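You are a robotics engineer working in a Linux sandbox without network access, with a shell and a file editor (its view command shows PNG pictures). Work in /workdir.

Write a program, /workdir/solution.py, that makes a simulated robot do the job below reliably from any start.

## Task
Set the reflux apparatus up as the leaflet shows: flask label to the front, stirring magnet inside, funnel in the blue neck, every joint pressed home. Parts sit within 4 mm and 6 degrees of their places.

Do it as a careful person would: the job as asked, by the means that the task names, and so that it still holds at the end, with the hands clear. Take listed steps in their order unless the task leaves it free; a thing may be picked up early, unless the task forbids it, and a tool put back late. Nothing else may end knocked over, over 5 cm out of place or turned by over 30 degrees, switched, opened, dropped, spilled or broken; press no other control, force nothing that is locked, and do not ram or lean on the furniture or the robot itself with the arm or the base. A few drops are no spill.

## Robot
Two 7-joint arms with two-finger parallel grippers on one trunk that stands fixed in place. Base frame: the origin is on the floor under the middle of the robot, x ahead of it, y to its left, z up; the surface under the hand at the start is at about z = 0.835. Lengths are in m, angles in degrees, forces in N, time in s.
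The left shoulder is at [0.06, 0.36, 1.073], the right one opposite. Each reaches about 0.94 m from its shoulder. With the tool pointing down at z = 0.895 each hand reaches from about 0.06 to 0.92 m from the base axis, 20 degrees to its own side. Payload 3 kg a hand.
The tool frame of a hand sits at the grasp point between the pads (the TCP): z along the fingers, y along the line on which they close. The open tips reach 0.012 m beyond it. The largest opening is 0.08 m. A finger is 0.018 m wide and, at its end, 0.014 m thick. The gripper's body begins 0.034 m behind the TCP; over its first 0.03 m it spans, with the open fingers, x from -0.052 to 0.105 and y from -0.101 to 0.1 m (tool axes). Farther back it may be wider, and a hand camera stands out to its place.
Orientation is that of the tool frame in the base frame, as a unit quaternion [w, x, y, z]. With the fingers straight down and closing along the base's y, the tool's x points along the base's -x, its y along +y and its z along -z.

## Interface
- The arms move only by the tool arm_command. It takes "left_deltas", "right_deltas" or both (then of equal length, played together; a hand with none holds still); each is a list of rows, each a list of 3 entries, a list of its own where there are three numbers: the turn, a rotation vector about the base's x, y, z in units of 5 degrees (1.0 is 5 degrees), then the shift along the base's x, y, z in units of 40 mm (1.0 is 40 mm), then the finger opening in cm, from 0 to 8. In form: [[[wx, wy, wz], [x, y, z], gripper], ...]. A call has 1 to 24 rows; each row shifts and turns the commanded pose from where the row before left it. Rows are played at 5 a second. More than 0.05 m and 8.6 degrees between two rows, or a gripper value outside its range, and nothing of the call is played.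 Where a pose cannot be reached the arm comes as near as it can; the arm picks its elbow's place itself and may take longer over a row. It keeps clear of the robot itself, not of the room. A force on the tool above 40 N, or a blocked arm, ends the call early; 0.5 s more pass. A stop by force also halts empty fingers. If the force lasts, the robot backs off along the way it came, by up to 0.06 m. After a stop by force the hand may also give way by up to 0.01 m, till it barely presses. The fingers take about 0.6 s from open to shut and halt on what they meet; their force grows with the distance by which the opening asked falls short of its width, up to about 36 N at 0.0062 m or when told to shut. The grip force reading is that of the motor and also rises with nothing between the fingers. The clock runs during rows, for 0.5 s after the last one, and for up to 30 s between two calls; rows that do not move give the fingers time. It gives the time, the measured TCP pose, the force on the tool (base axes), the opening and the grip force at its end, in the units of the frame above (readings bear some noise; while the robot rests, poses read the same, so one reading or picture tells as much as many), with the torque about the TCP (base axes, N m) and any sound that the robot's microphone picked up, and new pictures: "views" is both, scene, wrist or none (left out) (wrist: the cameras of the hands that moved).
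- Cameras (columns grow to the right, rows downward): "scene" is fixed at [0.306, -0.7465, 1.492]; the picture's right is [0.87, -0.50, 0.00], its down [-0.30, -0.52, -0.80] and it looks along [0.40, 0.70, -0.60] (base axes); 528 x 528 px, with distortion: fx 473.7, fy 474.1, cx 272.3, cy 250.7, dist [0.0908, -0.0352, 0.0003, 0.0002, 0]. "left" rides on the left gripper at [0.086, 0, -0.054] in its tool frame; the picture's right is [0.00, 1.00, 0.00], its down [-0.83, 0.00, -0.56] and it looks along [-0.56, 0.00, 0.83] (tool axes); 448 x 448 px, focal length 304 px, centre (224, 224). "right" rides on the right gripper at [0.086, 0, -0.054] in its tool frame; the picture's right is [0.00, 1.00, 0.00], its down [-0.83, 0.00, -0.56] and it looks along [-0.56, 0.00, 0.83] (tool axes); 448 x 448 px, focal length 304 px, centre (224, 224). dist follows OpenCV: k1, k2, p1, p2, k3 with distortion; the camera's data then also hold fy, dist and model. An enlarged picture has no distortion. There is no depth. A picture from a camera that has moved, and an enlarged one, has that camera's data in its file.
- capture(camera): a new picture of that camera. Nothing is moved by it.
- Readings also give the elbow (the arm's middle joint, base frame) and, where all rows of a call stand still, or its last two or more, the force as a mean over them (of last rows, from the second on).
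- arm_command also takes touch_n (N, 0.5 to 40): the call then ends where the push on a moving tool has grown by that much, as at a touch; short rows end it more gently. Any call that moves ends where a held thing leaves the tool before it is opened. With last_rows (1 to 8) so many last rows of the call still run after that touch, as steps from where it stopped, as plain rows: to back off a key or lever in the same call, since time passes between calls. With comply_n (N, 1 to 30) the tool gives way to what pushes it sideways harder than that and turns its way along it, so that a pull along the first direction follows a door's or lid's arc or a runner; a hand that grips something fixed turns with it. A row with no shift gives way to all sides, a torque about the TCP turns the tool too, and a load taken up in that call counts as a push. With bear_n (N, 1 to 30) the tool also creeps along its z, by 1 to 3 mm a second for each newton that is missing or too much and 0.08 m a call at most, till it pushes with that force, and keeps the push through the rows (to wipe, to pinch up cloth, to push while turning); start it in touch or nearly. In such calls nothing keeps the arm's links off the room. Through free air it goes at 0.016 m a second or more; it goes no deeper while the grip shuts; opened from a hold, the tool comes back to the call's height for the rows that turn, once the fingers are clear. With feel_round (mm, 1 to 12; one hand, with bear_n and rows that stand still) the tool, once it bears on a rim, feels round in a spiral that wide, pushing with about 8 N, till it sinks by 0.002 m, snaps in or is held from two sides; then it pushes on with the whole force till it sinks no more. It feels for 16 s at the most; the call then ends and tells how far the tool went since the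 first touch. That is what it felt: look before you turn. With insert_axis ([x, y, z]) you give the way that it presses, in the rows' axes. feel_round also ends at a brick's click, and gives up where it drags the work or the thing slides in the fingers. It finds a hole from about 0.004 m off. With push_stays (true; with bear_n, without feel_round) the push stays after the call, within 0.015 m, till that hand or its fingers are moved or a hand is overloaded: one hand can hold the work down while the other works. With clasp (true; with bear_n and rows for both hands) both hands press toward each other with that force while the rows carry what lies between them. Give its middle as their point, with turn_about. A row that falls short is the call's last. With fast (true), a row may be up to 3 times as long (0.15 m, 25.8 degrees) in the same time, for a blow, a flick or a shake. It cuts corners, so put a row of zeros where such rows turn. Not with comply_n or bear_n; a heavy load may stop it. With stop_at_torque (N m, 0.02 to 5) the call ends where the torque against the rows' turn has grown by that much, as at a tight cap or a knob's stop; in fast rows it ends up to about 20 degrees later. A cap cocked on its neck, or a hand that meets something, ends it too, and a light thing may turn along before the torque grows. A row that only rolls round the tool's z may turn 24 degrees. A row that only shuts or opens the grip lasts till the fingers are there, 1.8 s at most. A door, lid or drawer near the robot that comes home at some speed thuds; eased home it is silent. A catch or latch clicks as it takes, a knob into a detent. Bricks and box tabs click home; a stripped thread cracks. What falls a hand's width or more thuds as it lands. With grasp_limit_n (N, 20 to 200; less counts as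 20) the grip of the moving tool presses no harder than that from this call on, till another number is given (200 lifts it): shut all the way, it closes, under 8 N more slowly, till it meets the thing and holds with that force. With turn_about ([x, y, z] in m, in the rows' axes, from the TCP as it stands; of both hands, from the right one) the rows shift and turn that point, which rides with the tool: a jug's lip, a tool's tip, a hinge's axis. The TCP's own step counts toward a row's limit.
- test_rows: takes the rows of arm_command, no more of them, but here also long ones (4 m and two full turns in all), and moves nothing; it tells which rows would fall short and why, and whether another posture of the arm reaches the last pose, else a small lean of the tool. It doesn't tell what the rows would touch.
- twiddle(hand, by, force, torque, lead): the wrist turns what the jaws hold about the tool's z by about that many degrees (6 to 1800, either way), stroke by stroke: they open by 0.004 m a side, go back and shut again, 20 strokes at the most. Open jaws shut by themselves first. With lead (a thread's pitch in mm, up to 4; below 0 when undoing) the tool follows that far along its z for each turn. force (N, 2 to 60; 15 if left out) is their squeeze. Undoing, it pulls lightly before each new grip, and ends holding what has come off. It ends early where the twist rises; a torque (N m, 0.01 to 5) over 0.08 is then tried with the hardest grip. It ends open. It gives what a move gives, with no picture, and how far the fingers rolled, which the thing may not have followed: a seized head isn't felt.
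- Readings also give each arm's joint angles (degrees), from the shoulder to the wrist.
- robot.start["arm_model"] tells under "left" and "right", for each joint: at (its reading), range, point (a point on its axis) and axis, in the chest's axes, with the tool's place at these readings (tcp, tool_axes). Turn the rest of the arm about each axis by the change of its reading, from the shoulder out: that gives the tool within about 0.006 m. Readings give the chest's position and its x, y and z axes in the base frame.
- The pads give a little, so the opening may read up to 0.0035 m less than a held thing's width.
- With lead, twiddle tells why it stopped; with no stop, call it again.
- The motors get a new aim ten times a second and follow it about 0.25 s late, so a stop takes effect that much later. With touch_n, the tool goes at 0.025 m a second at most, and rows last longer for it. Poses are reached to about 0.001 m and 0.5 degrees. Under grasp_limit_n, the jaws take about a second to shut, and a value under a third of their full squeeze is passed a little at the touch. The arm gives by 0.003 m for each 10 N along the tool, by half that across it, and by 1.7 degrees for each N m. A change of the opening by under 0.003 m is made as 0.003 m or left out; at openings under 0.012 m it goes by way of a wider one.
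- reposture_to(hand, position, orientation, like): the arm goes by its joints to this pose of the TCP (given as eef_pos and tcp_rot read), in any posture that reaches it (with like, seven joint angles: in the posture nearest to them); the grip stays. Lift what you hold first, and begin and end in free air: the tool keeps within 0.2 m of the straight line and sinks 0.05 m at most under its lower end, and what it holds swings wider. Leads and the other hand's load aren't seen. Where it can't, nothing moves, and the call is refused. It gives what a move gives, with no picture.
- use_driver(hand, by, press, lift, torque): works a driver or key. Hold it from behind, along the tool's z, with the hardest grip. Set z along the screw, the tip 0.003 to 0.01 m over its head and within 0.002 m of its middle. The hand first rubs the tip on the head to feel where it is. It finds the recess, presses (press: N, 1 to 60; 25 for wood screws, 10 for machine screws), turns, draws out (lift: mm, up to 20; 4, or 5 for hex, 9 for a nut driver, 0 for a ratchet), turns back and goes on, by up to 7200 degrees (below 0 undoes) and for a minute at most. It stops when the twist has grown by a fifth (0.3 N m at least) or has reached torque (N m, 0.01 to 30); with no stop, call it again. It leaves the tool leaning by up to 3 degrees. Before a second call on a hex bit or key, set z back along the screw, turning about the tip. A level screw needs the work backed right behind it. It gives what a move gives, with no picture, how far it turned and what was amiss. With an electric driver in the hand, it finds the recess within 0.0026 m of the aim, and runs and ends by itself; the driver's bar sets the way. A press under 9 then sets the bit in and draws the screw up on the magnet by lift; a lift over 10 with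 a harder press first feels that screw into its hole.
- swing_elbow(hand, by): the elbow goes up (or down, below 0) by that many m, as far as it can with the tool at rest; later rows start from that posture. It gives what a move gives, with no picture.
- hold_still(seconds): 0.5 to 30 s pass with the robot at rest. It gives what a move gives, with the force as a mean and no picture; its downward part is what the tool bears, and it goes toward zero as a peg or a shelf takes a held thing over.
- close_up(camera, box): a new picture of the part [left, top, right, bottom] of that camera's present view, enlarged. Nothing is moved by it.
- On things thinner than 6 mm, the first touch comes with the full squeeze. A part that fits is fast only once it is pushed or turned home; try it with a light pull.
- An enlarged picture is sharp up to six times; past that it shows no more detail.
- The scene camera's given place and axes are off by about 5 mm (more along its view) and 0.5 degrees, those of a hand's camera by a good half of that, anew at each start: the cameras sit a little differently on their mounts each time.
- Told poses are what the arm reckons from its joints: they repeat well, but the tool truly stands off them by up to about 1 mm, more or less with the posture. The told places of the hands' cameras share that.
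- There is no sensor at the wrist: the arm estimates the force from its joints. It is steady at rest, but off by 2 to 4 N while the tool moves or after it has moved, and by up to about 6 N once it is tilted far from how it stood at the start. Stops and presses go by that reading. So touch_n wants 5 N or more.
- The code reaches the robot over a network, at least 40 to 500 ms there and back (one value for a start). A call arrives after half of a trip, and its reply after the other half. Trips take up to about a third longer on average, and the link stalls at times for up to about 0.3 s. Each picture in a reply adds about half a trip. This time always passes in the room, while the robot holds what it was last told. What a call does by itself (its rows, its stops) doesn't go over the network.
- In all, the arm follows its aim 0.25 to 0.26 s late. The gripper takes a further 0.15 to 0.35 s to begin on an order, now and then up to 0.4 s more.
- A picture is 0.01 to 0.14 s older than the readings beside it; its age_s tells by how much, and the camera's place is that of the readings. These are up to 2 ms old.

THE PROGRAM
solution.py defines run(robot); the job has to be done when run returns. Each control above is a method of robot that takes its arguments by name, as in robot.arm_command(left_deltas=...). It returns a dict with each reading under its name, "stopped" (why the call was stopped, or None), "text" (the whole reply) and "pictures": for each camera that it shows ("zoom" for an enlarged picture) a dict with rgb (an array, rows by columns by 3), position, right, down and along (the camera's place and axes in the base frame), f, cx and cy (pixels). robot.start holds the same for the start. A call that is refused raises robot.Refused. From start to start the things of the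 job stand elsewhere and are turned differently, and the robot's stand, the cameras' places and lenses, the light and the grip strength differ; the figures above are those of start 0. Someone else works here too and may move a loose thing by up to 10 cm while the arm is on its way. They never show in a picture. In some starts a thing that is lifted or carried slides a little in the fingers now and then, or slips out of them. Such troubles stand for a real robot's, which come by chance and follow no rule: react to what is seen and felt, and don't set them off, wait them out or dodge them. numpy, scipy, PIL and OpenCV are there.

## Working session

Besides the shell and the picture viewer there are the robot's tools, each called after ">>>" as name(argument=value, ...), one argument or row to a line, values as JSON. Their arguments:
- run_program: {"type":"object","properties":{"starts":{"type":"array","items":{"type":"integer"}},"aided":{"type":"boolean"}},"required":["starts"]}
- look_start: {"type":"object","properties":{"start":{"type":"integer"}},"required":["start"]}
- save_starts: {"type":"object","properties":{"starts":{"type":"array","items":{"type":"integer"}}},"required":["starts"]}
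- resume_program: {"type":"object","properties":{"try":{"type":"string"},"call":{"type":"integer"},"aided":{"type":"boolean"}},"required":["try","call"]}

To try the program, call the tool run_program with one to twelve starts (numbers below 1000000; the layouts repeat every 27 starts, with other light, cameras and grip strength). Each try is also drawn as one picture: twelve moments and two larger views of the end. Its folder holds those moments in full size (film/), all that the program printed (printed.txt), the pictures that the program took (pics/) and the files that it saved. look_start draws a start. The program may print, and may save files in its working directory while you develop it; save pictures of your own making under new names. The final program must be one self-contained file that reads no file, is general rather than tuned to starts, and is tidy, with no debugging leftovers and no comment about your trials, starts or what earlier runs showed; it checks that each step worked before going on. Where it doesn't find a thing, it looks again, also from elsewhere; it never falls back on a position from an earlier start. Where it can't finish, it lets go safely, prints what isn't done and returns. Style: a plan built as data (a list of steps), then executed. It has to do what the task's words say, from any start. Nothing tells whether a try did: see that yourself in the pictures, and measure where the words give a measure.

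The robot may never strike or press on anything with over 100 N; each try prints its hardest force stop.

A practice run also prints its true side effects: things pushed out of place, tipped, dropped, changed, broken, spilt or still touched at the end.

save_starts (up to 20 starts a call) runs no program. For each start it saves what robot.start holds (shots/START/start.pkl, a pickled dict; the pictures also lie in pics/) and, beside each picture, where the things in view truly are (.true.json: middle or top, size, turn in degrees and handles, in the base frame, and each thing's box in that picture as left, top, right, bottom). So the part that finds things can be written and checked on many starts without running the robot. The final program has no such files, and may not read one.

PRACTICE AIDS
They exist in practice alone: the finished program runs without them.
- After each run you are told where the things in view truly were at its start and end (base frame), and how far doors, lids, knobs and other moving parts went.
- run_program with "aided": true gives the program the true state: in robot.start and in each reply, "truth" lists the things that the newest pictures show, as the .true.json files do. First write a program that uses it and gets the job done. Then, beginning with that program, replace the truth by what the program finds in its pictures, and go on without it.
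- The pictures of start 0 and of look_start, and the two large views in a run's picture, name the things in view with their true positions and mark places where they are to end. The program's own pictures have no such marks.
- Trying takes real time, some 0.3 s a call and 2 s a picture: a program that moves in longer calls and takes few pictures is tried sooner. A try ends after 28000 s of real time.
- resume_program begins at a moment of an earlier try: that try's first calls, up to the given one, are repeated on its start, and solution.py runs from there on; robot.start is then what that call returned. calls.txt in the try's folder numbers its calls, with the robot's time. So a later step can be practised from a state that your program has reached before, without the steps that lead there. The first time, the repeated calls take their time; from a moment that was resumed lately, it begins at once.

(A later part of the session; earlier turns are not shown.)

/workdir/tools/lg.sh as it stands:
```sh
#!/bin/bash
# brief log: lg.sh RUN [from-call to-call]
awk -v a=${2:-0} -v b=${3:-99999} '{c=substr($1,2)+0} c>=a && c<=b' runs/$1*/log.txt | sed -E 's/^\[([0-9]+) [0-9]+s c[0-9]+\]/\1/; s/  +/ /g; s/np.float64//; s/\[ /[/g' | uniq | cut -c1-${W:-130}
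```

```bash
cd /workdir && ls runs | tail -12; for r in 024 025; do echo == $r; cut -c1-150 runs/${r}_*/log.txt | sed -E 's/^\[([0-9]+) [0-9]+s c[0-9]+\]//' ; done
```

```text
018_start5
018_start9
019_start0
019_start11
019_start2
019_start5
020_start11
021_start11
022_start11
023_start11
024_start11
025_start11
== 024
 dn [ 0.1  0.  -2.6] F [ 0.2  0.6 -1.6] M [-0.11 -0.04] 
 dn [ 0.1 -0.2 -2.9] F [0.  1.  1.7] M [-0.11 -0.02] 
 dn [ 0.1 -0.5 -3.1] F [-0.1  1.3  4.9] M [-0.08  0.02] 
 dn [ 0.  -0.8 -3.1] F [-0.7  0.9  8.5] M [-0.1  0. ] 
 dn [ 0.1 -0.8 -3.2] F [-0.8  1.2 10.4] M [-0.12  0.05] 
 dn [ 0.1 -0.9 -3.4] F [-1.1  1.7 13.6] M [-0.13  0.05] 
   HEARD snap, pop
 dn [ 0.  -2.  -4.8] F [ 0.  -1.1 16.3] M [-0.09  0.11] 
 up [ 0.  -1.3 -4.4] F [-1.7  1.   5.8] M [-0.15 -0.25] fl0,19,11 ad0,-19,67 sl0,-19,92 th0,-19,60
 up [ 0.2  0.  -2.8] F [ 0.   0.2 -3.7] M [-0.06 -0.08] fl0,20,10 ad0,-18,67 sl0,-18,92 th0,-18,60
 79 left tilt15 cost0.17 key(False, 48, np.float64(255.0)) open50
 gripped [ 0.2  0.3 -0.1] F [ 0.8 -1.9 -0.9] M [0.09 0.15] fl0,20,10 ad0,-18,67 sl0,-18,92 th0,-18,60
 dn [ 0.3  0.2 -0.1] F [-0.4 -1.1  4.2] M [0.16 0.22] 
 dn [ 0.3  0.2 -0.1] F [-1.8 -0.4  9.1] M [0.2  0.28] 
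 dn [ 0.5  0.1 -0.1] F [-2.6 -0.1 13.7] M [0.23 0.35] 
 dn [1.  0.  0.1] F [-3.2  0.9 18.4] M [0.18 0.45] 
   HEARD snap
 dn [0.9 0.  0. ] F [-3.9  0.9 22.5] M [0.11 0.45] 
 up [0.6 0.4 0.1] F [ 0.6 -0.3 -2.3] M [-0.09  0.18] fl0,19,11 ad0,-19,68 sl0,-19,92 th0,-19,60
 up [0.6 0.4 0.1] F [ 1.   0.1 -7.5] M [-0.05  0.16] fl0,19,11 ad0,-19,68 sl0,-19,92 th0,-19,60
 up [0.6 0.1 0.2] F [  1.6  -0.3 -13.5] M [0.04 0.19] fl0,19,11 ad0,-19,68 sl0,-19,92 th0,-19,60
 up [ 0.4 -0.8  1.2] F [ -0.3  -1.1 -14.6] M [0.17 0.15] fl0,19,12 ad0,-19,69 sl0,-19,93 th0,-19,61
 dn [1.  0.2 0. ] F [  0.6  -1.5 -12.6] M [0.1  0.04] 
 dn [1.  0.2 0. ] F [ 2.7 -2.4 -2.1] M [0.11 0.14] 
 dn [1.  0.2 0. ] F [ 2.2 -2.4  0.6] M [0.16 0.15] 
 dn [1.  0.2 0. ] F [ 0.5 -1.9  5.7] M [0.22 0.25] 
 dn [1.  0.2 0. ] F [-0.6 -1.5 10.5] M [0.24 0.29] 
 dn [1.  0.2 0. ] F [-2.5 -0.7 15.4] M [0.24 0.33] 
 dn [ 1.   0.2 -0.1] F [-4.7  0.2 20.4] M [0.21 0.31] 
 dn [ 1.3 -0.1 -1.8] F [-5.8  1.1 22.9] M [0.41 0.28] 
   STOP arm_command stopped in row 2 (left hand): the force on the tool passed its limit at 40 N (the readings
 dn [ 1.2 -0.2 -2.6] F [-2.8 -0.7 -2. ] M [0.2  0.25] 
 dn [ 1.2 -0.2 -2.6] F [-1.6 -1.2  1.3] M [0.17 0.25] 
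 dn [ 1.2 -0.2 -2.6] F [-3.  -0.8  6.2] M [0.22 0.33] 
 dn [ 1.3 -0.2 -2.6] F [-4.5  0.1 11.2] M [0.26 0.38] 
 dn [ 1.3 -0.2 -2.6] F [-6.1  0.8 16.4] M [0.29 0.42] 
 dn [ 1.3 -0.2 -2.6] F [-7.6  1.5 21.3] M [0.33 0.51] 
 dn [ 1.3 -0.2 -2.6] F [-9.1  2.2 26.2] M [0.35 0.54] 
 up [ 2.   0.3 17.5] F [ -1.7  -2.1 -14.6] M [ 0.22 -0.12] fl2,20,31 ad1,-19,88 sl1,-19,112 th1,-19,80
== 025
 dn [ 0.1  0.1 -2.6] F [ 0.2  0.7 -1.8] M [-0.11 -0.03] 
 dn [ 0.1 -0.2 -2.9] F [0.  1.  1.6] M [-0.11 -0.03] 
 dn [ 0.3 -0.1 -3.2] F [-0.7  0.3  5. ] M [-0.07 -0.06] 
 dn [ 0.3 -0.1 -3.2] F [-0.7  0.3  6.8] M [-0.08 -0.06] 
 dn [-0.4  0.4 -3.3] F [-0.7 -0.2  9.5] M [-0.17 -0.13] 
 dn [-0.3  0.5 -3.4] F [-1.5  0.  11.3] M [-0.16 -0.1 ] 
 dn [-0.2  0.5 -3.3] F [-1.4 -0.2 11.3] M [-0.16 -0.09] 
 dn [-0.1  0.4 -3.5] F [-1.7  0.1 13. ] M [-0.16 -0.09] 
 dn [-0.1  0.4 -3.4] F [-1.5  0.  13.1] M [-0.19 -0.09] 
   HEARD snap
 dn [-0.2  0.3 -4.3] F [-0.4 -1.4 13.6] M [-0.15 -0.19] 
 up [ 0.   0.3 -4.1] F [-2.2  0.6  4. ] M [-0.15 -0.25] fl0,20,11 ad0,-18,68 sl0,-18,92 th0,-18,60
 up [-0.1  1.1 -1.4] F [-0.3  0.4 -2.3] M [ 0.04 -0.08] fl0,20,11 ad0,-18,68 sl0,-18,92 th0,-18,60
```

```bash
cd /workdir && W=150 tools/lg.sh 019_start5 780 1115 | grep -vE 'refit|search' | tail -90
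```

```text
920 gw 16.8 tip-seat [0.2 -0. 6.3] 0.2d F [-0.8 -1.1 -2.4] M [-0.02 -0.39] w22.3
921 gw 5.3 tip-seat [0.6 0.1 1. ] 0.5d F [-1. -0.6 -0.3] M [0.02 -0.28] w22.3
921 inserted tip-seat [0.6 0.1 1. ] 0.5d
922 gw 2.0 tip-seat [0.2 -0.1 0.8] 0.5d F [0.7 0.8 2.7] M [-0.05 -0.21] w22.3
923 gw 2.0 tip-seat [0.4 0.1 0.7] 0.7d F [-0.5 0. 5.9] M [-0.05 -0.22] w22.3
924 gw 2.0 tip-seat [0.5 0.2 0.7] 0.8d F [-0.8 -0.4 9. ] M [-0.03 -0.23] w22.3
925 gw 2.0 tip-seat [0.5 0.3 0.6] 1.4d F [0.7 -1.1 10.8] M [0.09 -0.25] w22.3
926 gw 2.0 tip-seat [0.6 0.3 0.4] 1.4d F [-0.8 -0.9 12.5] M [0.03 -0.25] w22.3
927 HEARD snap
927 gw 2.0 tip-seat [0.9 0.5 -0.3] 1.8d F [2. 1.2 14.6] M [0.21 -0.24] w22.3
928 gw 2.0 tip-seat [1.1 0.7 -0.3] 2.0d F [-0.3 -1. 18.5] M [0.08 -0.21] w22.3
929 gw 2.0 tip-seat [1.3 0.7 -0.4] 2.1d F [-0.9 -1.3 21.4] M [0.12 -0.23] w22.3
930 gw 2.0 tip-seat [1.5 0.8 -0.4] 2.8d F [0.4 -0.5 22.5] M [0.15 -0.48] w22.3
931 gw 2.0 tip-seat [1.6 0.8 -0.4] 3.0d F [0.2 0.6 25.5] M [0.13 -0.49] w22.3
932 gw 2.0 tip-seat [2.1 0.9 -0.6] 3.9d F [0.5 0.8 27.3] M [0.15 -0.53] w22.3
933 HEARD pop
934 gw 2.0 tip-seat [1.7 -0.1 -0.5] 4.1d F [1.1 0.5 2.1] M [-0.02 -0.27] w22.3
935 gw 2.0 tip-seat [1.9 0.3 -0.7] 4.1d F [0.3 0.6 4.6] M [-0.04 -0.2 ] w22.3
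936 gw 2.0 tip-seat [2.7 0.6 -0.8] 4.8d F [-0.1 -1. 7.9] M [-0.03 -0.23] w22.3
937 gw 2.0 tip-seat [2.5 0.5 -0.7] 5.0d F [0.4 -1.1 10.5] M [-0.08 -0.24] w22.3
938 gw 2.0 tip-seat [3.1 0.9 -0.8] 5.1d F [-0.1 -0.5 14. ] M [-0.11 -0.22] w22.3
939 gw 2.0 tip-seat [3.2 1. -0.7] 5.5d F [0.4 -0.2 17.6] M [0.01 -0.22] w22.3
940 gw 2.0 tip-seat [3.3 1.1 -0.7] 5.6d F [0.5 -0.2 20.4] M [0.01 -0.24] w22.3
941 gw 2.0 tip-seat [3.7 1. -0.9] 6.3d F [-0.2 -0.4 23.3] M [0.04 -0.3 ] w22.3
942 gw 2.0 tip-seat [3.8 1. -0.8] 6.4d F [-0.7 -0.2 26.2] M [0.03 -0.32] w22.3
943 gw 2.0 tip-seat [4. 1.2 -0.9] 6.8d F [-1. -0.3 28.5] M [-0.01 -0.38] w22.3
944 pressed locked 4/6 tip-seat [4.1 1.1 -0.9] 6.8d
947 STEP condenser into the middle neck
947 take condenser left tilt45 cost0.25 key(False, 153, (270.0)) open40
967 held condenser q0.59 tip [0.3 0.6 0.1] 1.4d w18.9 err[1 0 1]
988 host flask q0.70 [0.73 0.72 0.64 0.69] [-0.3 -0.4 -0.2] 0.1d
988 held condenser q0.64 tip [-0.4 -0.2 -0.9] 6.6d w18.9 err[0 -2 0]
1001 host flask q0.70 [0.64 0.77 0.71 0.71] [-0. -0. 0.3] 0.0d
1001 held condenser q0.63 tip [0.1 -0.4 0.5] 0.3d w18.9 err[0 -1 1]
1002 lined left tilt44 cost0.00 keyNone open41
1007 sunk tip-seat [-0.4 -0. 28.8] 0.2d w18.9
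1008 gw 22.8 tip-seat [0.3 -0.1 5.4] 0.2d F [-0.4 -1.2 -0.1] M [0.01 -0.03] w18.9
1009 gw 4.4 tip-seat [0.2 -0.7 1.5] 0.2d F [0. -0.8 0.1] M [0.08 0.04] w18.9
1009 inserted tip-seat [0.2 -0.7 1.5] 0.2d
1010 gw 2.0 tip-seat [0. -0.2 0.1] 0.3d F [-0.5 -0.8 1.6] M [0.1 0.01] w18.9
1011 gw 2.0 tip-seat [0.1 -0.2 0.1] 0.2d F [-0.8 -1. 5.6] M [0.09 0.06] w18.9
1012 gw 2.0 tip-seat [0.1 -0.4 0. ] 0.2d F [-1. -0.2 8.3] M [0.04 0.21] w18.9
1013 gw 2.0 tip-seat [0.3 -0.7 0.4] 0.3d F [0.3 -0.2 9.5] M [0.12 0.18] w18.9
1014 gw 2.0 tip-seat [0.3 -0.9 0.3] 0.4d F [-0.3 0.2 13.8] M [0.16 0.19] w18.9
1015 gw 2.0 tip-seat [0.2 -0.9 0.2] 0.4d F [1. -0.9 14.8] M [0.2 -0.01] w18.9
1016 HEARD snap, snap
1016 gw 2.0 tip-seat [0.1 -0.2 -1. ] 0.1d F [-0.7 -0.7 19.1] M [0.3 0.19] w18.9
1017 gw 2.0 tip-seat [0.4 -0.4 -1. ] 0.1d F [-0.7 -0.8 22.1] M [0.32 0.23] w18.9
1018 gw 2.0 tip-seat [0.1 -0.2 -1. ] 0.0d F [1.5 -0.5 24.8] M [0.03 0.22] w18.9
1019 gw 2.0 tip-seat [0.3 -0.2 -1. ] 0.0d F [-0.7 -0.9 27.8] M [0.15 0.09] w18.9
1021 gw 2.0 tip-seat [0.2 -0. -1. ] 0.1d F [-2.1 -0.3 4.2] M [0.19 0.01] w18.9
1022 gw 2.0 tip-seat [0.2 -0. -1. ] 0.1d F [1.3 -1.5 7. ] M [0.16 0. ] w18.9
1023 gw 2.0 tip-seat [0.3 -0. -1. ] 0.1d F [0. -0.3 10.2] M [0.18 0.06] w18.9
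1024 gw 2.0 tip-seat [0.3 -0. -1. ] 0.1d F [-0.2 -0.4 13.3] M [0.21 0.11] w18.9
1025 gw 2.0 tip-seat [0.4 -0.2 -1. ] 0.1d F [-0.5 -0.3 16. ] M [-0.03 0.08] w18.9
1026 gw 2.0 tip-seat [0.4 -0.1 -1. ] 0.1d F [-0.4 -0.3 19.1] M [-0.02 0.11] w18.9
1027 gw 2.0 tip-seat [0.5 -0.2 -1. ] 0.2d F [-0.2 -0.7 22.2] M [0.01 0.15] w18.9
1028 gw 2.0 tip-seat [0.8 -0.3 -1. ] 0.3d F [-0.3 -1. 25.2] M [0.04 0.17] w18.9
1029 gw 2.0 tip-seat [0.7 -0.3 -1. ] 0.4d F [-2.4 0.8 28.3] M [0.05 0.18] w18.9
1030 pressed locked 6/7 tip-seat [0.7 -0.1 -1. ] 0.4d
1033 STEP drying tube onto the condenser
1033 take drying tube left tilt15 cost0.60 key(False, 40, 0) open44
1056 held drying tube q0.59 tip [-0.5 -1.1 -0.7] 1.1d w22.7 err[0 0 0]
1083 host condenser q0.65 [0.63 0.63 0.69 0.63] [-0.1 0. -0.6] 0.0d
1083 held drying tube q0.44 tip [-0.2 -0.7 -0.2] 1.7d w22.7 err[-1 0 3]
1084 lined left tilt105 cost0.02 keyNone open45
1087 sunk tip-seat [0.4 0.1 22.9] 0.2d w22.7
1088 gw 16.9 tip-seat [0.4 0.1 6. ] 0.2d F [2.4 -0.3 0.7] M [-0.08 -0.06] w22.7
1089 gw 5.0 tip-seat [0.7 0.2 3.6] 0.4d F [1.9 -0.7 4.8] M [-0.15 0.05] w22.7
1090 gw 2.6 tip-seat [1.3 0. 3.4] 0.5d F [-1.6 0.5 9.4] M [-0.15 0.13] w22.7
1091 gw 2.4 tip-seat [1.1 0.2 3.5] 0.8d F [1.7 -0.6 12.7] M [-0.05 0.03] w22.7
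1092 gw 2.4 tip-seat [1.3 0.2 3.4] 0.8d F [-0.7 -0.1 15.8] M [-0.03 0.08] w22.7
1093 HEARD snap, pop
1093 gw 2.3 tip-seat [0.8 0.3 2.3] 0.9d F [1. 0.6 17.9] M [0.03 -0.26] w22.7
1093 inserted tip-seat [0.8 0.3 2.3] 0.9d
1094 gw 2.0 tip-seat [1.2 0.5 2.3] 1.0d F [-0.6 -0.2 21.4] M [-0.12 -0.01] w22.7
1095 gw 2.0 tip-seat [0.7 0.3 2.2] 1.2d F [-0.7 0.1 24.3] M [0.04 -0.04] w22.7
1096 gw 2.0 tip-seat [0.8 0.4 2.2] 1.2d F [-1.1 -0.8 27.7] M [0.02 0.02] w22.7
1098 gw 2.0 tip-seat [0.9 0.3 2.2] 1.3d F [0.6 -0.5 3.1] M [-0.03 -0.1 ] w22.7
1099 gw 2.0 tip-seat [0.5 0.2 2.1] 1.3d F [0.4 -0.8 6.4] M [-0.01 -0.07] w22.7
1100 gw 2.0 tip-seat [0.8 0.5 2.2] 1.3d F [-0.1 -1.4 9.6] M [0. -0.05] w22.7
1101 gw 2.0 tip-seat [0.7 0. 2.1] 1.3d F [-1. 0.2 12.4] M [0.12 0.06] w22.7
1102 gw 2.0 tip-seat [0.5 -0. 2.1] 1.4d F [0.1 -0.5 16.2] M [0.15 0.08] w22.7
1103 gw 2.0 tip-seat [0.5 0.1 2.1] 1.5d F [-0.2 -0.3 19.5] M [0.18 0.12] w22.7
1104 gw 2.0 tip-seat [0.6 -0. 2.1] 1.6d F [-0.1 -0.7 22.7] M [0.17 0.12] w22.7
1105 gw 2.0 tip-seat [0.7 0. 2. ] 1.7d F [0.6 -1.3 25.9] M [0.13 0.04] w22.7
1106 gw 2.0 tip-seat [0.7 0.2 2. ] 1.8d F [0.7 -1.5 29.3] M [0.16 0.09] w22.7
1107 pressed locked 6/8 tip-seat [0.7 0.2 2.1] 1.7d
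1110 STEP bung into the drying tube
1110 take bung left tilt0 cost0.52 key(False, 123, 0) open41
```

```bash
cd /workdir && for r in 020 021 022 023; do echo == $r; cut -c1-150 runs/${r}_*/log.txt | sed -E 's/^\[([0-9]+) [0-9]+s c[0-9]+\]//; s/  +/ /g' | cut -c1-110 | head -48; done
```

```text
== 020
 start [0. 0. 0.] F [0. 0. 0.] M [0. 0. 0.] bl[ -1. 19. -36.] fl[ 0. 20. 11.] ad[ 0. -18. 68.] sl[ 0. -18. 92.
 dn [-0.1 -0.1 -0.1] F [0.3 0.5 2.6] M [ 0.03 -0.01 0.03] bl[ -1. 19. -36.] fl[ 0. 20. 11.] ad[ 0. -18. 68.] s
 up [-0.1 -0.2 -0.1] F [0.5 0.6 1.2] M [ 0.01 -0.04 0.04] bl[ -1. 19. -36.] fl[ 0. 20. 11.] ad[ 0. -18. 68.] s
 up [-0.2 0.2 1.1] F [ 0.7 0.4 -1.7] M [ 0.07 0.1 -0.06] bl[ -1. 19. -36.] fl[ 0. 20. 11.] ad[ 0. -18. 68.] sl
 up [-0.3 -0.2 3.3] F [ 0.1 -0.8 -1.7] M [ 0.01 -0.13 0.02] bl[ -1. 20. -36.] fl[ 0. 20. 11.] ad[ 0. -18. 68.]
 up [-0.2 -0.1 5.1] F [-0.8 0.1 -3.9] M [ 0.14 -0.21 -0.15] bl[ -1. 20. -36.] fl[ 0. 20. 11.] ad[ 0. -18. 68.]
 up [ 0. -0.3 6.4] F [-0.6 -0.3 -2.8] M [ 0.25 -0.05 -0.12] bl[ -1. 20. -36.] fl[ 0. 20. 11.] ad[ 0. -18. 68.]
 up [-0.1 -0.2 8.6] F [-1. -0.1 -3.8] M [ 0.09 -0.25 -0.17] bl[ -1. 20. -36.] fl[ 0. 20. 11.] ad[ 0. -18. 68.]
 up [-0.2 -0.1 9.8] F [-0.5 1.2 -4. ] M [-0.17 -0.15 -0.1 ] bl[ -1. 20. -36.] fl[ 0. 20. 11.] ad[ 0. -18. 68.]
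 up [-0.2 -0.1 11.2] F [-0.6 0.2 -3. ] M [ 0. -0.22 -0.02] bl[ -1. 20. -36.] fl[ 0. 20. 11.] ad[ 0. -18. 68.] 
 up [-0.1 0. 13. ] F [ 0.7 0.2 -1.7] M [ 0.09 0.06 -0.05] bl[ -1. 20. -36.] fl[ 0. 20. 11.] ad[ 0. -18. 68.] s
 up [ 0. -0.1 14.2] F [-0.1 -0.1 -2.9] M [ 0.15 0.01 -0.16] bl[ -1. 20. -36.] fl[ 0. 20. 11.] ad[ 0. -18. 68.]
 up [-0.2 -0.1 15.4] F [ 0.1 0.3 -3.3] M [ 0.1 -0.1 -0.15] bl[ -1. 20. -36.] fl[ 0. 20. 11.] ad[ 0. -18. 68.] 
 up [-0.1 -0.2 17.4] F [-1. 0.4 -2.7] M [ 0.05 -0.14 -0.12] bl[ -1. 20. -36.] fl[ 0. 20. 11.] ad[ 0. -18. 68.]
 up [-0.2 -0.1 18.6] F [-0.9 1.1 -1.6] M [-0.11 -0.12 -0.14] bl[ -1. 20. -36.] fl[ 0. 20. 11.] ad[ 0. -18. 68.
 up [ 0. 0. 20.6] F [-0.8 0.3 -2.1] M [ 0.01 -0.14 -0.07] bl[ -1. 20. -36.] fl[ 0. 20. 11.] ad[ 0. -18. 68.] s
 up [-0.2 -0.1 21.6] F [-0.5 0.3 -2.2] M [-0.06 -0.14 -0.01] bl[ -1. 20. -36.] fl[ 0. 20. 11.] ad[ 0. -18. 68.
 up [ 0. 0. 23.] F [-0.4 0. -3.1] M [-0.13 -0.11 0. ] bl[ -1. 20. -36.] fl[ 0. 20. 11.] ad[ 0. -18. 68.] sl[ 0
== 021
 start [0. 0. 0.] F [0. 0. 0.] M [0. 0. 0.] bl[ -1. 19. -36.] fl[ 0. 20. 11.] ad[ 0. -18. 68.] sl[ 0. -18. 92.
 dn [-0.1 -0.1 -0.1] F [0.4 0.6 2.6] M [ 0.03 -0.03 0.03] bl[ -1. 19. -36.] fl[ 0. 20. 11.] ad[ 0. -18. 68.] s
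 dn [ 0. -0.3 -0.2] F [0.2 1.2 6.1] M [ 0.02 -0.01 0.03] bl[ -1. 19. -36.] fl[ 0. 19. 11.] ad[ 0. -19. 68.] sl
 dn [ 0.1 -0.5 -0.2] F [-0.1 1.9 9.6] M [0.04 0. 0.03] bl[ -1. 19. -36.] fl[ 0. 19. 11.] ad[ 0. -19. 68.] sl[ 
 dn [ 0.1 -0.9 -0.3] F [-0.4 2.6 13.4] M [0.05 0.01 0.01] bl[ -1. 19. -36.] fl[ 0. 19. 11.] ad[ 0. -19. 68.] s
 HEARD snap, pop
 dn [ 0. -1.6 -1.6] F [-1.3 0.1 13.7] M [0.08 0.01 0.06] bl[ -1. 19. -36.] fl[ 0. 19. 11.] ad[ 0. -19. 68.] sl
 up [ 0. -1.8 -1.6] F [-1. 0.5 10.5] M [ 0.07 -0.03 0.06] bl[ -1. 19. -36.] fl[ 0. 19. 11.] ad[ 0. -19. 67.] s
 up [ 0.2 -1.6 -1.5] F [-1. -0.1 6.9] M [ 0.09 -0.04 0.03] bl[ -1. 19. -36.] fl[ 0. 19. 11.] ad[ 0. -19. 68.] 
 up [ 0. -0.7 -1.7] F [-1.1 -0.5 3.6] M [ 0.02 -0.1 0.06] bl[ -1. 19. -36.] fl[ 0. 19. 11.] ad[ 0. -19. 68.] s
 up [ 0.1 -0.4 -1.6] F [-0.9 -0.3 0.2] M [-0.03 -0.13 0.05] bl[ -1. 19. -36.] fl[ 0. 20. 11.] ad[ 0. -18. 68.]
 up [ 0.3 -0.2 -1.5] F [-0.2 0.4 -4.1] M [-0.03 -0.13 0.05] bl[ -1. 19. -36.] fl[ 0. 19. 11.] ad[ 0. -18. 68.]
 up [ 0.4 -0.3 0.2] F [ 0.5 -0.2 -5.4] M [ 0.23 -0.09 -0.04] bl[ -1. 19. -36.] fl[ 0. 19. 12.] ad[ 0. -18. 69.
 up [ 0.8 -0.3 2.4] F [-0.3 1.8 -4.8] M [-0.33 -0.09 -0.25] bl[ -1. 19. -36.] fl[ 0. 19. 14.] ad[ 1. -19. 72.]
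 up [-0.1 -0.2 4.7] F [-0.4 1. -5.5] M [-0.15 -0.09 0. ] bl[ -1. 19. -36.] fl[-1. 19. 16.] ad[ 0. -18. 74.] sl
 dn [0.2 0. 2.4] F [-1.1 0.3 -4.5] M [-0.22 -0.09 0.04] bl[ -1. 19. -36.] fl[ 0. 19. 14.] ad[ 0. -19. 72.] sl[
 dn [0.5 0.1 0.3] F [-0.6 0.1 -3.7] M [ 0.04 -0.13 0.14] bl[ -2. 19. -36.] fl[ 0. 19. 12.] ad[ 0. -18. 70.] sl
 dn [ 0.3 -0.3 -0.3] F [-0.3 -0.5 -0.8] M [-0.08 -0.1 0.17] bl[ -2. 19. -36.] fl[ 0. 20. 12.] ad[ 0. -18. 69.]
 dn [ 0.3 -0.5 -0.5] F [-0.5 -0.3 2.5] M [-0.04 -0.12 0.18] bl[ -2. 19. -36.] fl[ 0. 20. 12.] ad[ 0. -19. 69.]
 dn [ 0.6 -0.6 -0.6] F [-1. 0.1 5.9] M [-0.22 -0.2 0.04] bl[ -2. 19. -36.] fl[ 1. 20. 12.] ad[ 1. -19. 69.] sl
 dn [ 0.6 -0.9 -0.6] F [-0.3 -0.2 8.8] M [-0.05 -0.18 0. ] bl[ -2. 19. -36.] fl[ 0. 19. 12.] ad[ 1. -19. 69.] 
 dn [ 0.2 -1.5 -0.9] F [ 0.3 -0.4 12.2] M [ 0.03 -0.1 -0.06] bl[ -2. 19. -36.] fl[ 0. 19. 12.] ad[ 0. -19. 68.
 HEARD pop
 dn [ 0.3 -2.2 -1.5] F [ 0.3 -1.9 14.5] M [-0.1 -0.15 -0.01] bl[ -2. 19. -36.] fl[ 0. 19. 11.] ad[ 0. -20. 68.
 dn [ 0.2 -2.5 -1.8] F [-0.2 -2.6 19.5] M [ 0.1 -0.09 0.19] bl[ -2. 19. -36.] fl[ 0. 18. 11.] ad[ 0. -20. 67.]
 dn [-0.6 -3.1 -1.9] F [ 0. -3.1 21.8] M [ 0.2 -0.06 0.12] bl[ -2. 19. -36.] fl[ 0. 18. 11.] ad[ 0. -21. 67.] 
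 dn [-0.5 -2.8 -2. ] F [ 0.1 -2.4 24.6] M [ 0.07 -0.08 0.03] bl[ -2. 19. -36.] fl[ 0. 18. 11.] ad[ 0. -20. 67.
 dn [-0.2 -3.5 -2. ] F [-0.3 -1.7 27.6] M [ 0.04 -0.05 0.05] bl[ -2. 19. -36.] fl[ 0. 18. 11.] ad[ 0. -21. 67.
 up [-0.5 -3.4 -2. ] F [ 0.1 -0.9 24.1] M [-0.02 -0.15 0.01] bl[ -2. 19. -36.] fl[ 0. 18. 11.] ad[ 0. -21. 67.
 up [-0.5 -2.9 -2. ] F [ 0.9 -0.2 20.2] M [-0.13 0.04 0. ] bl[ -2. 19. -36.] fl[ 0. 18. 11.] ad[ 0. -21. 67.] 
 up [-0.3 -2.6 -2. ] F [ 0.5 -0.9 16.2] M [0. 0.1 0.01] bl[ -2. 19. -36.] fl[ 0. 18. 11.] ad[ 0. -20. 67.] sl[
 up [-0.1 -2.1 -2. ] F [ 0.5 -1.1 13. ] M [-0.07 -0.07 0.07] bl[ -2. 19. -36.] fl[ 0. 19. 11.] ad[ 0. -20. 67.
 up [ 0.4 -1.6 -1.6] F [ 0.3 -0.4 9.7] M [-0.11 -0.06 0.08] bl[ -2. 19. -36.] fl[ 0. 19. 12.] ad[ 0. -19. 68.]
 up [ 0.3 -1. -1.2] F [0.8 1.6 5.7] M [-0.09 -0.03 -0.03] bl[ -2. 19. -36.] fl[ 0. 19. 12.] ad[ 0. -19. 68.] s
 up [ 0.7 -0.5 -1. ] F [-0.2 1.7 3.7] M [-0.19 -0.08 -0.04] bl[ -2. 19. -36.] fl[ 0. 19. 12.] ad[ 1. -18. 68.]
 up [ 0.5 -0.6 -0.6] F [-0.7 1.1 0.8] M [-0.04 -0.19 -0.02] bl[ -2. 19. -36.] fl[ 0. 20. 12.] ad[ 0. -18. 69.]
 up [ 0.7 -0.3 -0.4] F [-0.9 1.2 -2.3] M [ 0.01 -0.2 -0.11] bl[ -2. 19. -36.] fl[ 0. 20. 12.] ad[ 0. -18. 69.]
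 up [ 0.5 -0.1 1.1] F [-0.7 0.2 -3.6] M [-0.02 -0.2 -0.05] bl[ -2. 19. -36.] fl[ 0. 20. 12.] ad[ 0. -18. 71.] 
 up [ 0.4 -0.4 3. ] F [ 0.2 0.1 -4.1] M [ 0.04 -0.19 -0.04] bl[ -2. 19. -36.] fl[ 0. 20. 12.] ad[ 0. -18. 72.]
== 022
 dn [-0.1 -0.1 -0.1] F [0.3 0.6 2.7] M [ 0.03 -0.02] 
 dn [ 0. -0.1 -0.2] F [-0.1 0. 6. ] M [0.01 0.02] 
 dn [ 0. -0.1 -0.2] F [-0.5 0.4 9.4] M [ 0. -0.01] 
 dn [ 0.1 -0.3 -0.3] F [-0.4 0.9 12.9] M [0.04 0.03] 
 HEARD snap, pop
 dn [-0.2 -0.6 -1.7] F [-1.4 0.2 14.7] M [-0.09 0.05] 
 up [-0.1 -0.4 -1.7] F [-1.3 0. 6.2] M [0. 0.] fl0,19,11 ad0,-19,68 sl0,-19,92 th0,-19,60
 up [ 0.1 -0.4 0.2] F [-1.8 1.2 -4. ] M [ 0.03 -0.25] fl0,19,12 ad0,-18,69 sl0,-18,94 th0,-18,61
 side [ 0.2 -0.5 -0.2] F [-2.5 0.9 -3. ] M [-0.03 -0.24] 
 side [ 1. -0.7 -0.2] F [-3.2 0.4 -2.6] M [-0.06 -0.33] 
 side [ 1. -0.7 -0.2] F [-3.2 0.5 -2.5] M [-0.08 -0.34] 
 side [ 1. -0.7 -0.3] F [-3.2 0.4 -2.6] M [-0.06 -0.34] 
 side [ 1.9 -0.3 0. ] F [-2.8 0.5 -1.6] M [-0.15 -0.25] 
 side [ 1.9 -0.3 0. ] F [-2.6 0.6 -1.8] M [-0.16 -0.28] 
 side [ 2.7 -0.6 0.2] F [-3.1 0.2 -1.2] M [-0.1 -0.16] 
 side [ 2.8 -0.6 0.2] F [-3.1 0.1 -1.1] M [-0.07 -0.18] 
 side [ 3.4 -0.2 0.2] F [-3.2 -0.6 -1.8] M [-0.16 -0.18] 
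 side [ 3.4 -0.3 0.2] F [-3. -0.4 -2.2] M [-0.16 -0.23] 
 side [ 4.3 -0.6 0.2] F [-2. -0.1 -1.8] M [-0.13 -0.08] 
 side [ 4.3 -0.6 0.1] F [-1.8 -0.2 -1.9] M [-0.09 -0.12] 
 side [ 5.1 -0.2 0.1] F [-1.6 -0.3 -1. ] M [-0.17 0.09] 
 side [ 5.2 -0.2 0.1] F [-1.5 -0.4 -1.3] M [-0.12 0.05] 
 side [ 5.9 -0.4 0.2] F [-1.4 -0.6 -1.8] M [-0.12 -0.09] 
 side [ 5.9 -0.4 0.1] F [-1.3 -0.6 -1.9] M [-0.08 -0.1 ] 
 back [ 0. -0.3 -0.1] F [ 1.2 0.4 -1.4] M [ 0.14 -0.16] fl0,19,12 ad0,-18,69 sl0,-18,94 th0,-18,61
 dn [ 0. -0.5 -0.3] F [ 0.7 -0.6 1.3] M [ 0.19 -0.14] 
 dn [ 0.1 -0.4 -0.4] F [ 0. -1.2 4.9] M [ 0.16 -0.11] 
 dn [ 0.1 -0.5 -0.5] F [-0.1 -1.3 8.2] M [ 0.21 -0.1 ] 
 dn [-0.4 -0.5 -0.6] F [ 0.2 -2.3 13.2] M [ 0.04 -0.27] 
 HEARD pop
 dn [-0.2 -0.5 -0.9] F [-0.5 -1.9 14.6] M [ 0.13 -0.2 ] 
 dn [-0.1 -0.2 -1.7] F [ 0.1 1.7 17.3] M [-0.06 0.21] 
 dn [-0.1 0.4 -1.9] F [ 0.8 -0.1 20.4] M [-0.03 0.1 ] 
 dn [ 0. -0.1 -1.9] F [-0.6 -1.1 24.3] M [0.12 0.07] 
 dn [-0.2 0.3 -1.9] F [ 0.8 -1.7 27. ] M [0.19 0.01] 
 up [ 0.1 -0.6 -1.8] F [-0.3 -0.1 10.8] M [ 0.11 -0.17] fl0,20,11 ad0,-18,67 sl0,-18,92 th0,-18,60
 up [ 0.2 -0.2 -0.1] F [ 0.7 -0.2 -3.6] M [ 0.05 -0.03] fl0,20,10 ad0,-18,69 sl0,-18,94 th0,-18,61
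 up [ 0.3 -0.5 2.2] F [ 0.8 0.2 -3.6] M [ 0.15 -0.04] fl0,20,10 ad0,-18,71 sl0,-18,96 th0,-18,64
 up [ 0.3 -0.6 4. ] F [ 1.1 0.8 -4.2] M [0. 0.] fl0,20,10 ad0,-18,73 sl0,-18,98 th0,-18,66
 up [ 0.3 -0.6 6.1] F [-0.8 0.9 -4. ] M [-0.11 -0.16] fl0,20,10 ad0,-18,76 sl0,-18,100 th0,-18,68
== 023
 [ 0.4 1.2 154.4] [-0.09 -0.25 -0.96]
 0.0088
 open [-0.1 0.1 -1.1] F [-0.2 0.9 -1.4] M [-0.03 -0.09] fl0,20,11 ad0,-18,68 sl0,-18,92 th0,-18,61
 dn [ 0.1 0.1 -2.6] F [-0.6 1.1 -0.5] M [-0.12 -0.22] 
 dn [ 0.1 -0.1 -2.9] F [-0.6 1.5 2.7] M [-0.13 -0.19] 
 dn [ 0.1 -0.4 -3.1] F [-0.7 1.8 6. ] M [-0.1 -0.18] 
 dn [ 0. -0.8 -3.1] F [-1.2 1.3 9.5] M [-0.13 -0.19] 
 dn [ 0.1 -0.8 -3.2] F [-1.4 1.7 11.2] M [-0.12 -0.17] 
 dn [ 0.1 -0.9 -3.4] F [-1.7 2.3 14.5] M [-0.14 -0.15] 
 HEARD snap, pop
 dn [ 0. -1.9 -4.8] F [-1.7 0.3 16.7] M [-0.22 -0.17] 
 up [-0.1 -1.3 -4.4] F [-1.6 0.5 5.6] M [-0.18 -0.25] fl0,19,11 ad0,-19,67 sl0,-19,92 th0,-19,60
 up [ 0.2 0. -3.1] F [-1.6 1.3 -2.3] M [-0.17 -0.25] fl0,20,10 ad0,-18,67 sl0,-18,92 th0,-18,60
```

```bash
cd /workdir && for d in runs/01[6-9]_start*; do echo "== $d"; grep -E -A1 "HEARD.*(snap|pop)|STEP" $d/log.txt | grep -E "HEARD|gw|STEP" | sed -E 's/^\[([0-9]+) [0-9]+s c[0-9]+\]//; s/  +/ /g; s/tip-seat //; s/ w[0-9.]+$//; s/STEP ([a-z]+).*/#\1/; s/gw [0-9.]+ //' | tr '\n' ' ' | sed 's/#/\n#/g' | grep HEARD | cut -c1-200; done 2>/dev/null | head -90
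```

```text
== runs/016_start0
#adaptor  HEARD snap  
#sleeve  HEARD snap  
#stem  HEARD snap, pop, pop  HEARD snap  
#funnel  HEARD snap  
== runs/017_start0
#stem  HEARD pop  HEARD snap, pop  HEARD snap 
== runs/018_start11
#flask  HEARD snap  [-0.1 0.4 0.1] 0.2d F [-1.4 2.8 25.8] M [0.13 0.13]  
== runs/018_start2
#flask  HEARD snap  [ 0.3 0. -0.2] 0.3d F [-7.2 -0.3 23.7] M [0.03 0.01]  
== runs/018_start5
== runs/018_start9
#flask  HEARD snap  [ 0.2 -0. 0.6] 0.8d F [-4.5 0.8 25.5] M [-0.11 0.03]  
#adaptor  HEARD snap  [0.1 0.3 0.3] 0.6d F [-3. -2.4 18. ] M [0.14 0.11]  
#sleeve  HEARD snap  [ 0.5 0.2 -0.5] 1.2d F [ 2.5 -0.1 19.6] M [-0.05 -0.09]  
#stem  HEARD snap  [ 0.9 -0.3 -0.2] 0.7d F [-0.6 0.9 17.1] M [-0.03 -0.01]  
#funnel  HEARD snap  [-0.1 0. 1. ] 0.4d F [-0.7 -0.1 15.7] M [0.13 0.04]  
#stopper  HEARD snap  [ 0.8 0.4 -0.4] 0.9d F [ 0.5 0.6 15.2] M [ 0.02 -0.09]  
#condenser  HEARD snap  [ 0.2 -0.2 -0.2] 0.2d F [ 2.4 0.2 17.8] M [-0.06 0.06]  
#drying  HEARD snap  [-0. -0.2 0.3] 0.7d F [ 1.5 1.4 16.1] M [-0.15 -0.02]  
== runs/019_start0
#flask  HEARD snap  [-0.9 0.6 -0.3] 0.6d F [-5.2 4. 22.3] M [0.09 0.03]  
#adaptor  HEARD snap  [ 0.1 -0.5 -0.5] 0.0d F [-1.4 0.4 17.9] M [0.12 0.13]  
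#sleeve  HEARD snap  [-0.1 0.2 -0.4] 0.8d F [ 0.4 0.5 18.7] M [0.08 0.05]  
== runs/019_start11
#flask  HEARD snap  [0.2 1.2 0.1] 0.6d F [ 2.2 1.2 16.5] M [0.13 0.09]  
#adaptor  HEARD snap  [-0. -0.5 -0.5] 0.5d F [-1.7 -1.6 18.5] M [0.01 0.15]  
#sleeve  HEARD snap  [-0. 0.2 -0.1] 0.5d F [-1.1 -1. 18.6] M [-0.03 0.1 ]  
#stem  HEARD snap, pop  [ 0.1 -0.3 -0.6] 0.3d F [ 0.3 0.3 14.5] M [-0.06 0.03]  HEARD pop  [ 0.6 -2.8 -0.6] 0.9d F [ 1.3 -1.1 9.4] M [ 0.32 -0.11]  
#funnel  HEARD snap  [-0. 2.3 0.1] 0.4d F [ 0.1 0.9 12.4] M [ 0.06 -0.08]  
== runs/019_start2
#flask  HEARD snap  [ 0.4 -0. 0.1] 0.2d F [ 2.2 -0.7 24.3] M [0.12 0.14]  
== runs/019_start5
#flask  HEARD snap  [ 0.6 0.1 -0.2] 0.2d F [-7.8 2.5 19.3] M [ 0.05 -0.19]  
#adaptor  HEARD snap  [ 0.2 -0.4 -0.7] 0.9d F [-0.2 -0.4 18.2] M [-0.15 -0.12]  
#sleeve  HEARD snap  [ 0.3 -0.2 -0.4] 0.6d F [-2.9 0.4 16.9] M [-0.06 -0.17]  
#stem  HEARD snap  [ 3.8 -0.8 -0.4] 1.8d F [-0.6 0.5 18.3] M [ 0.22 -0.1 ]  HEARD pop, pop  [ 4. -0.4 -0.5] 1.7d F [0. 0.1 4.1] M [ 0.06 -0.21]  
#funnel  HEARD snap, snap  [ 0.2 -0.6 -1. ] 0.6d F [ 1.7 -2.1 17.4] M [-0.22 0.18]  
#stopper  HEARD snap  [ 0.9 0.5 -0.3] 1.8d F [ 2. 1.2 14.6] M [ 0.21 -0.24]  HEARD pop  [ 1.7 -0.1 -0.5] 4.1d F [1.1 0.5 2.1] M [-0.02 -0.27]  
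#condenser  HEARD snap, snap  [ 0.1 -0.2 -1. ] 0.1d F [-0.7 -0.7 19.1] M [0.3 0.19]  
#drying  HEARD snap, pop  [0.8 0.3 2.3] 0.9d F [ 1. 0.6 17.9] M [ 0.03 -0.26]  
```

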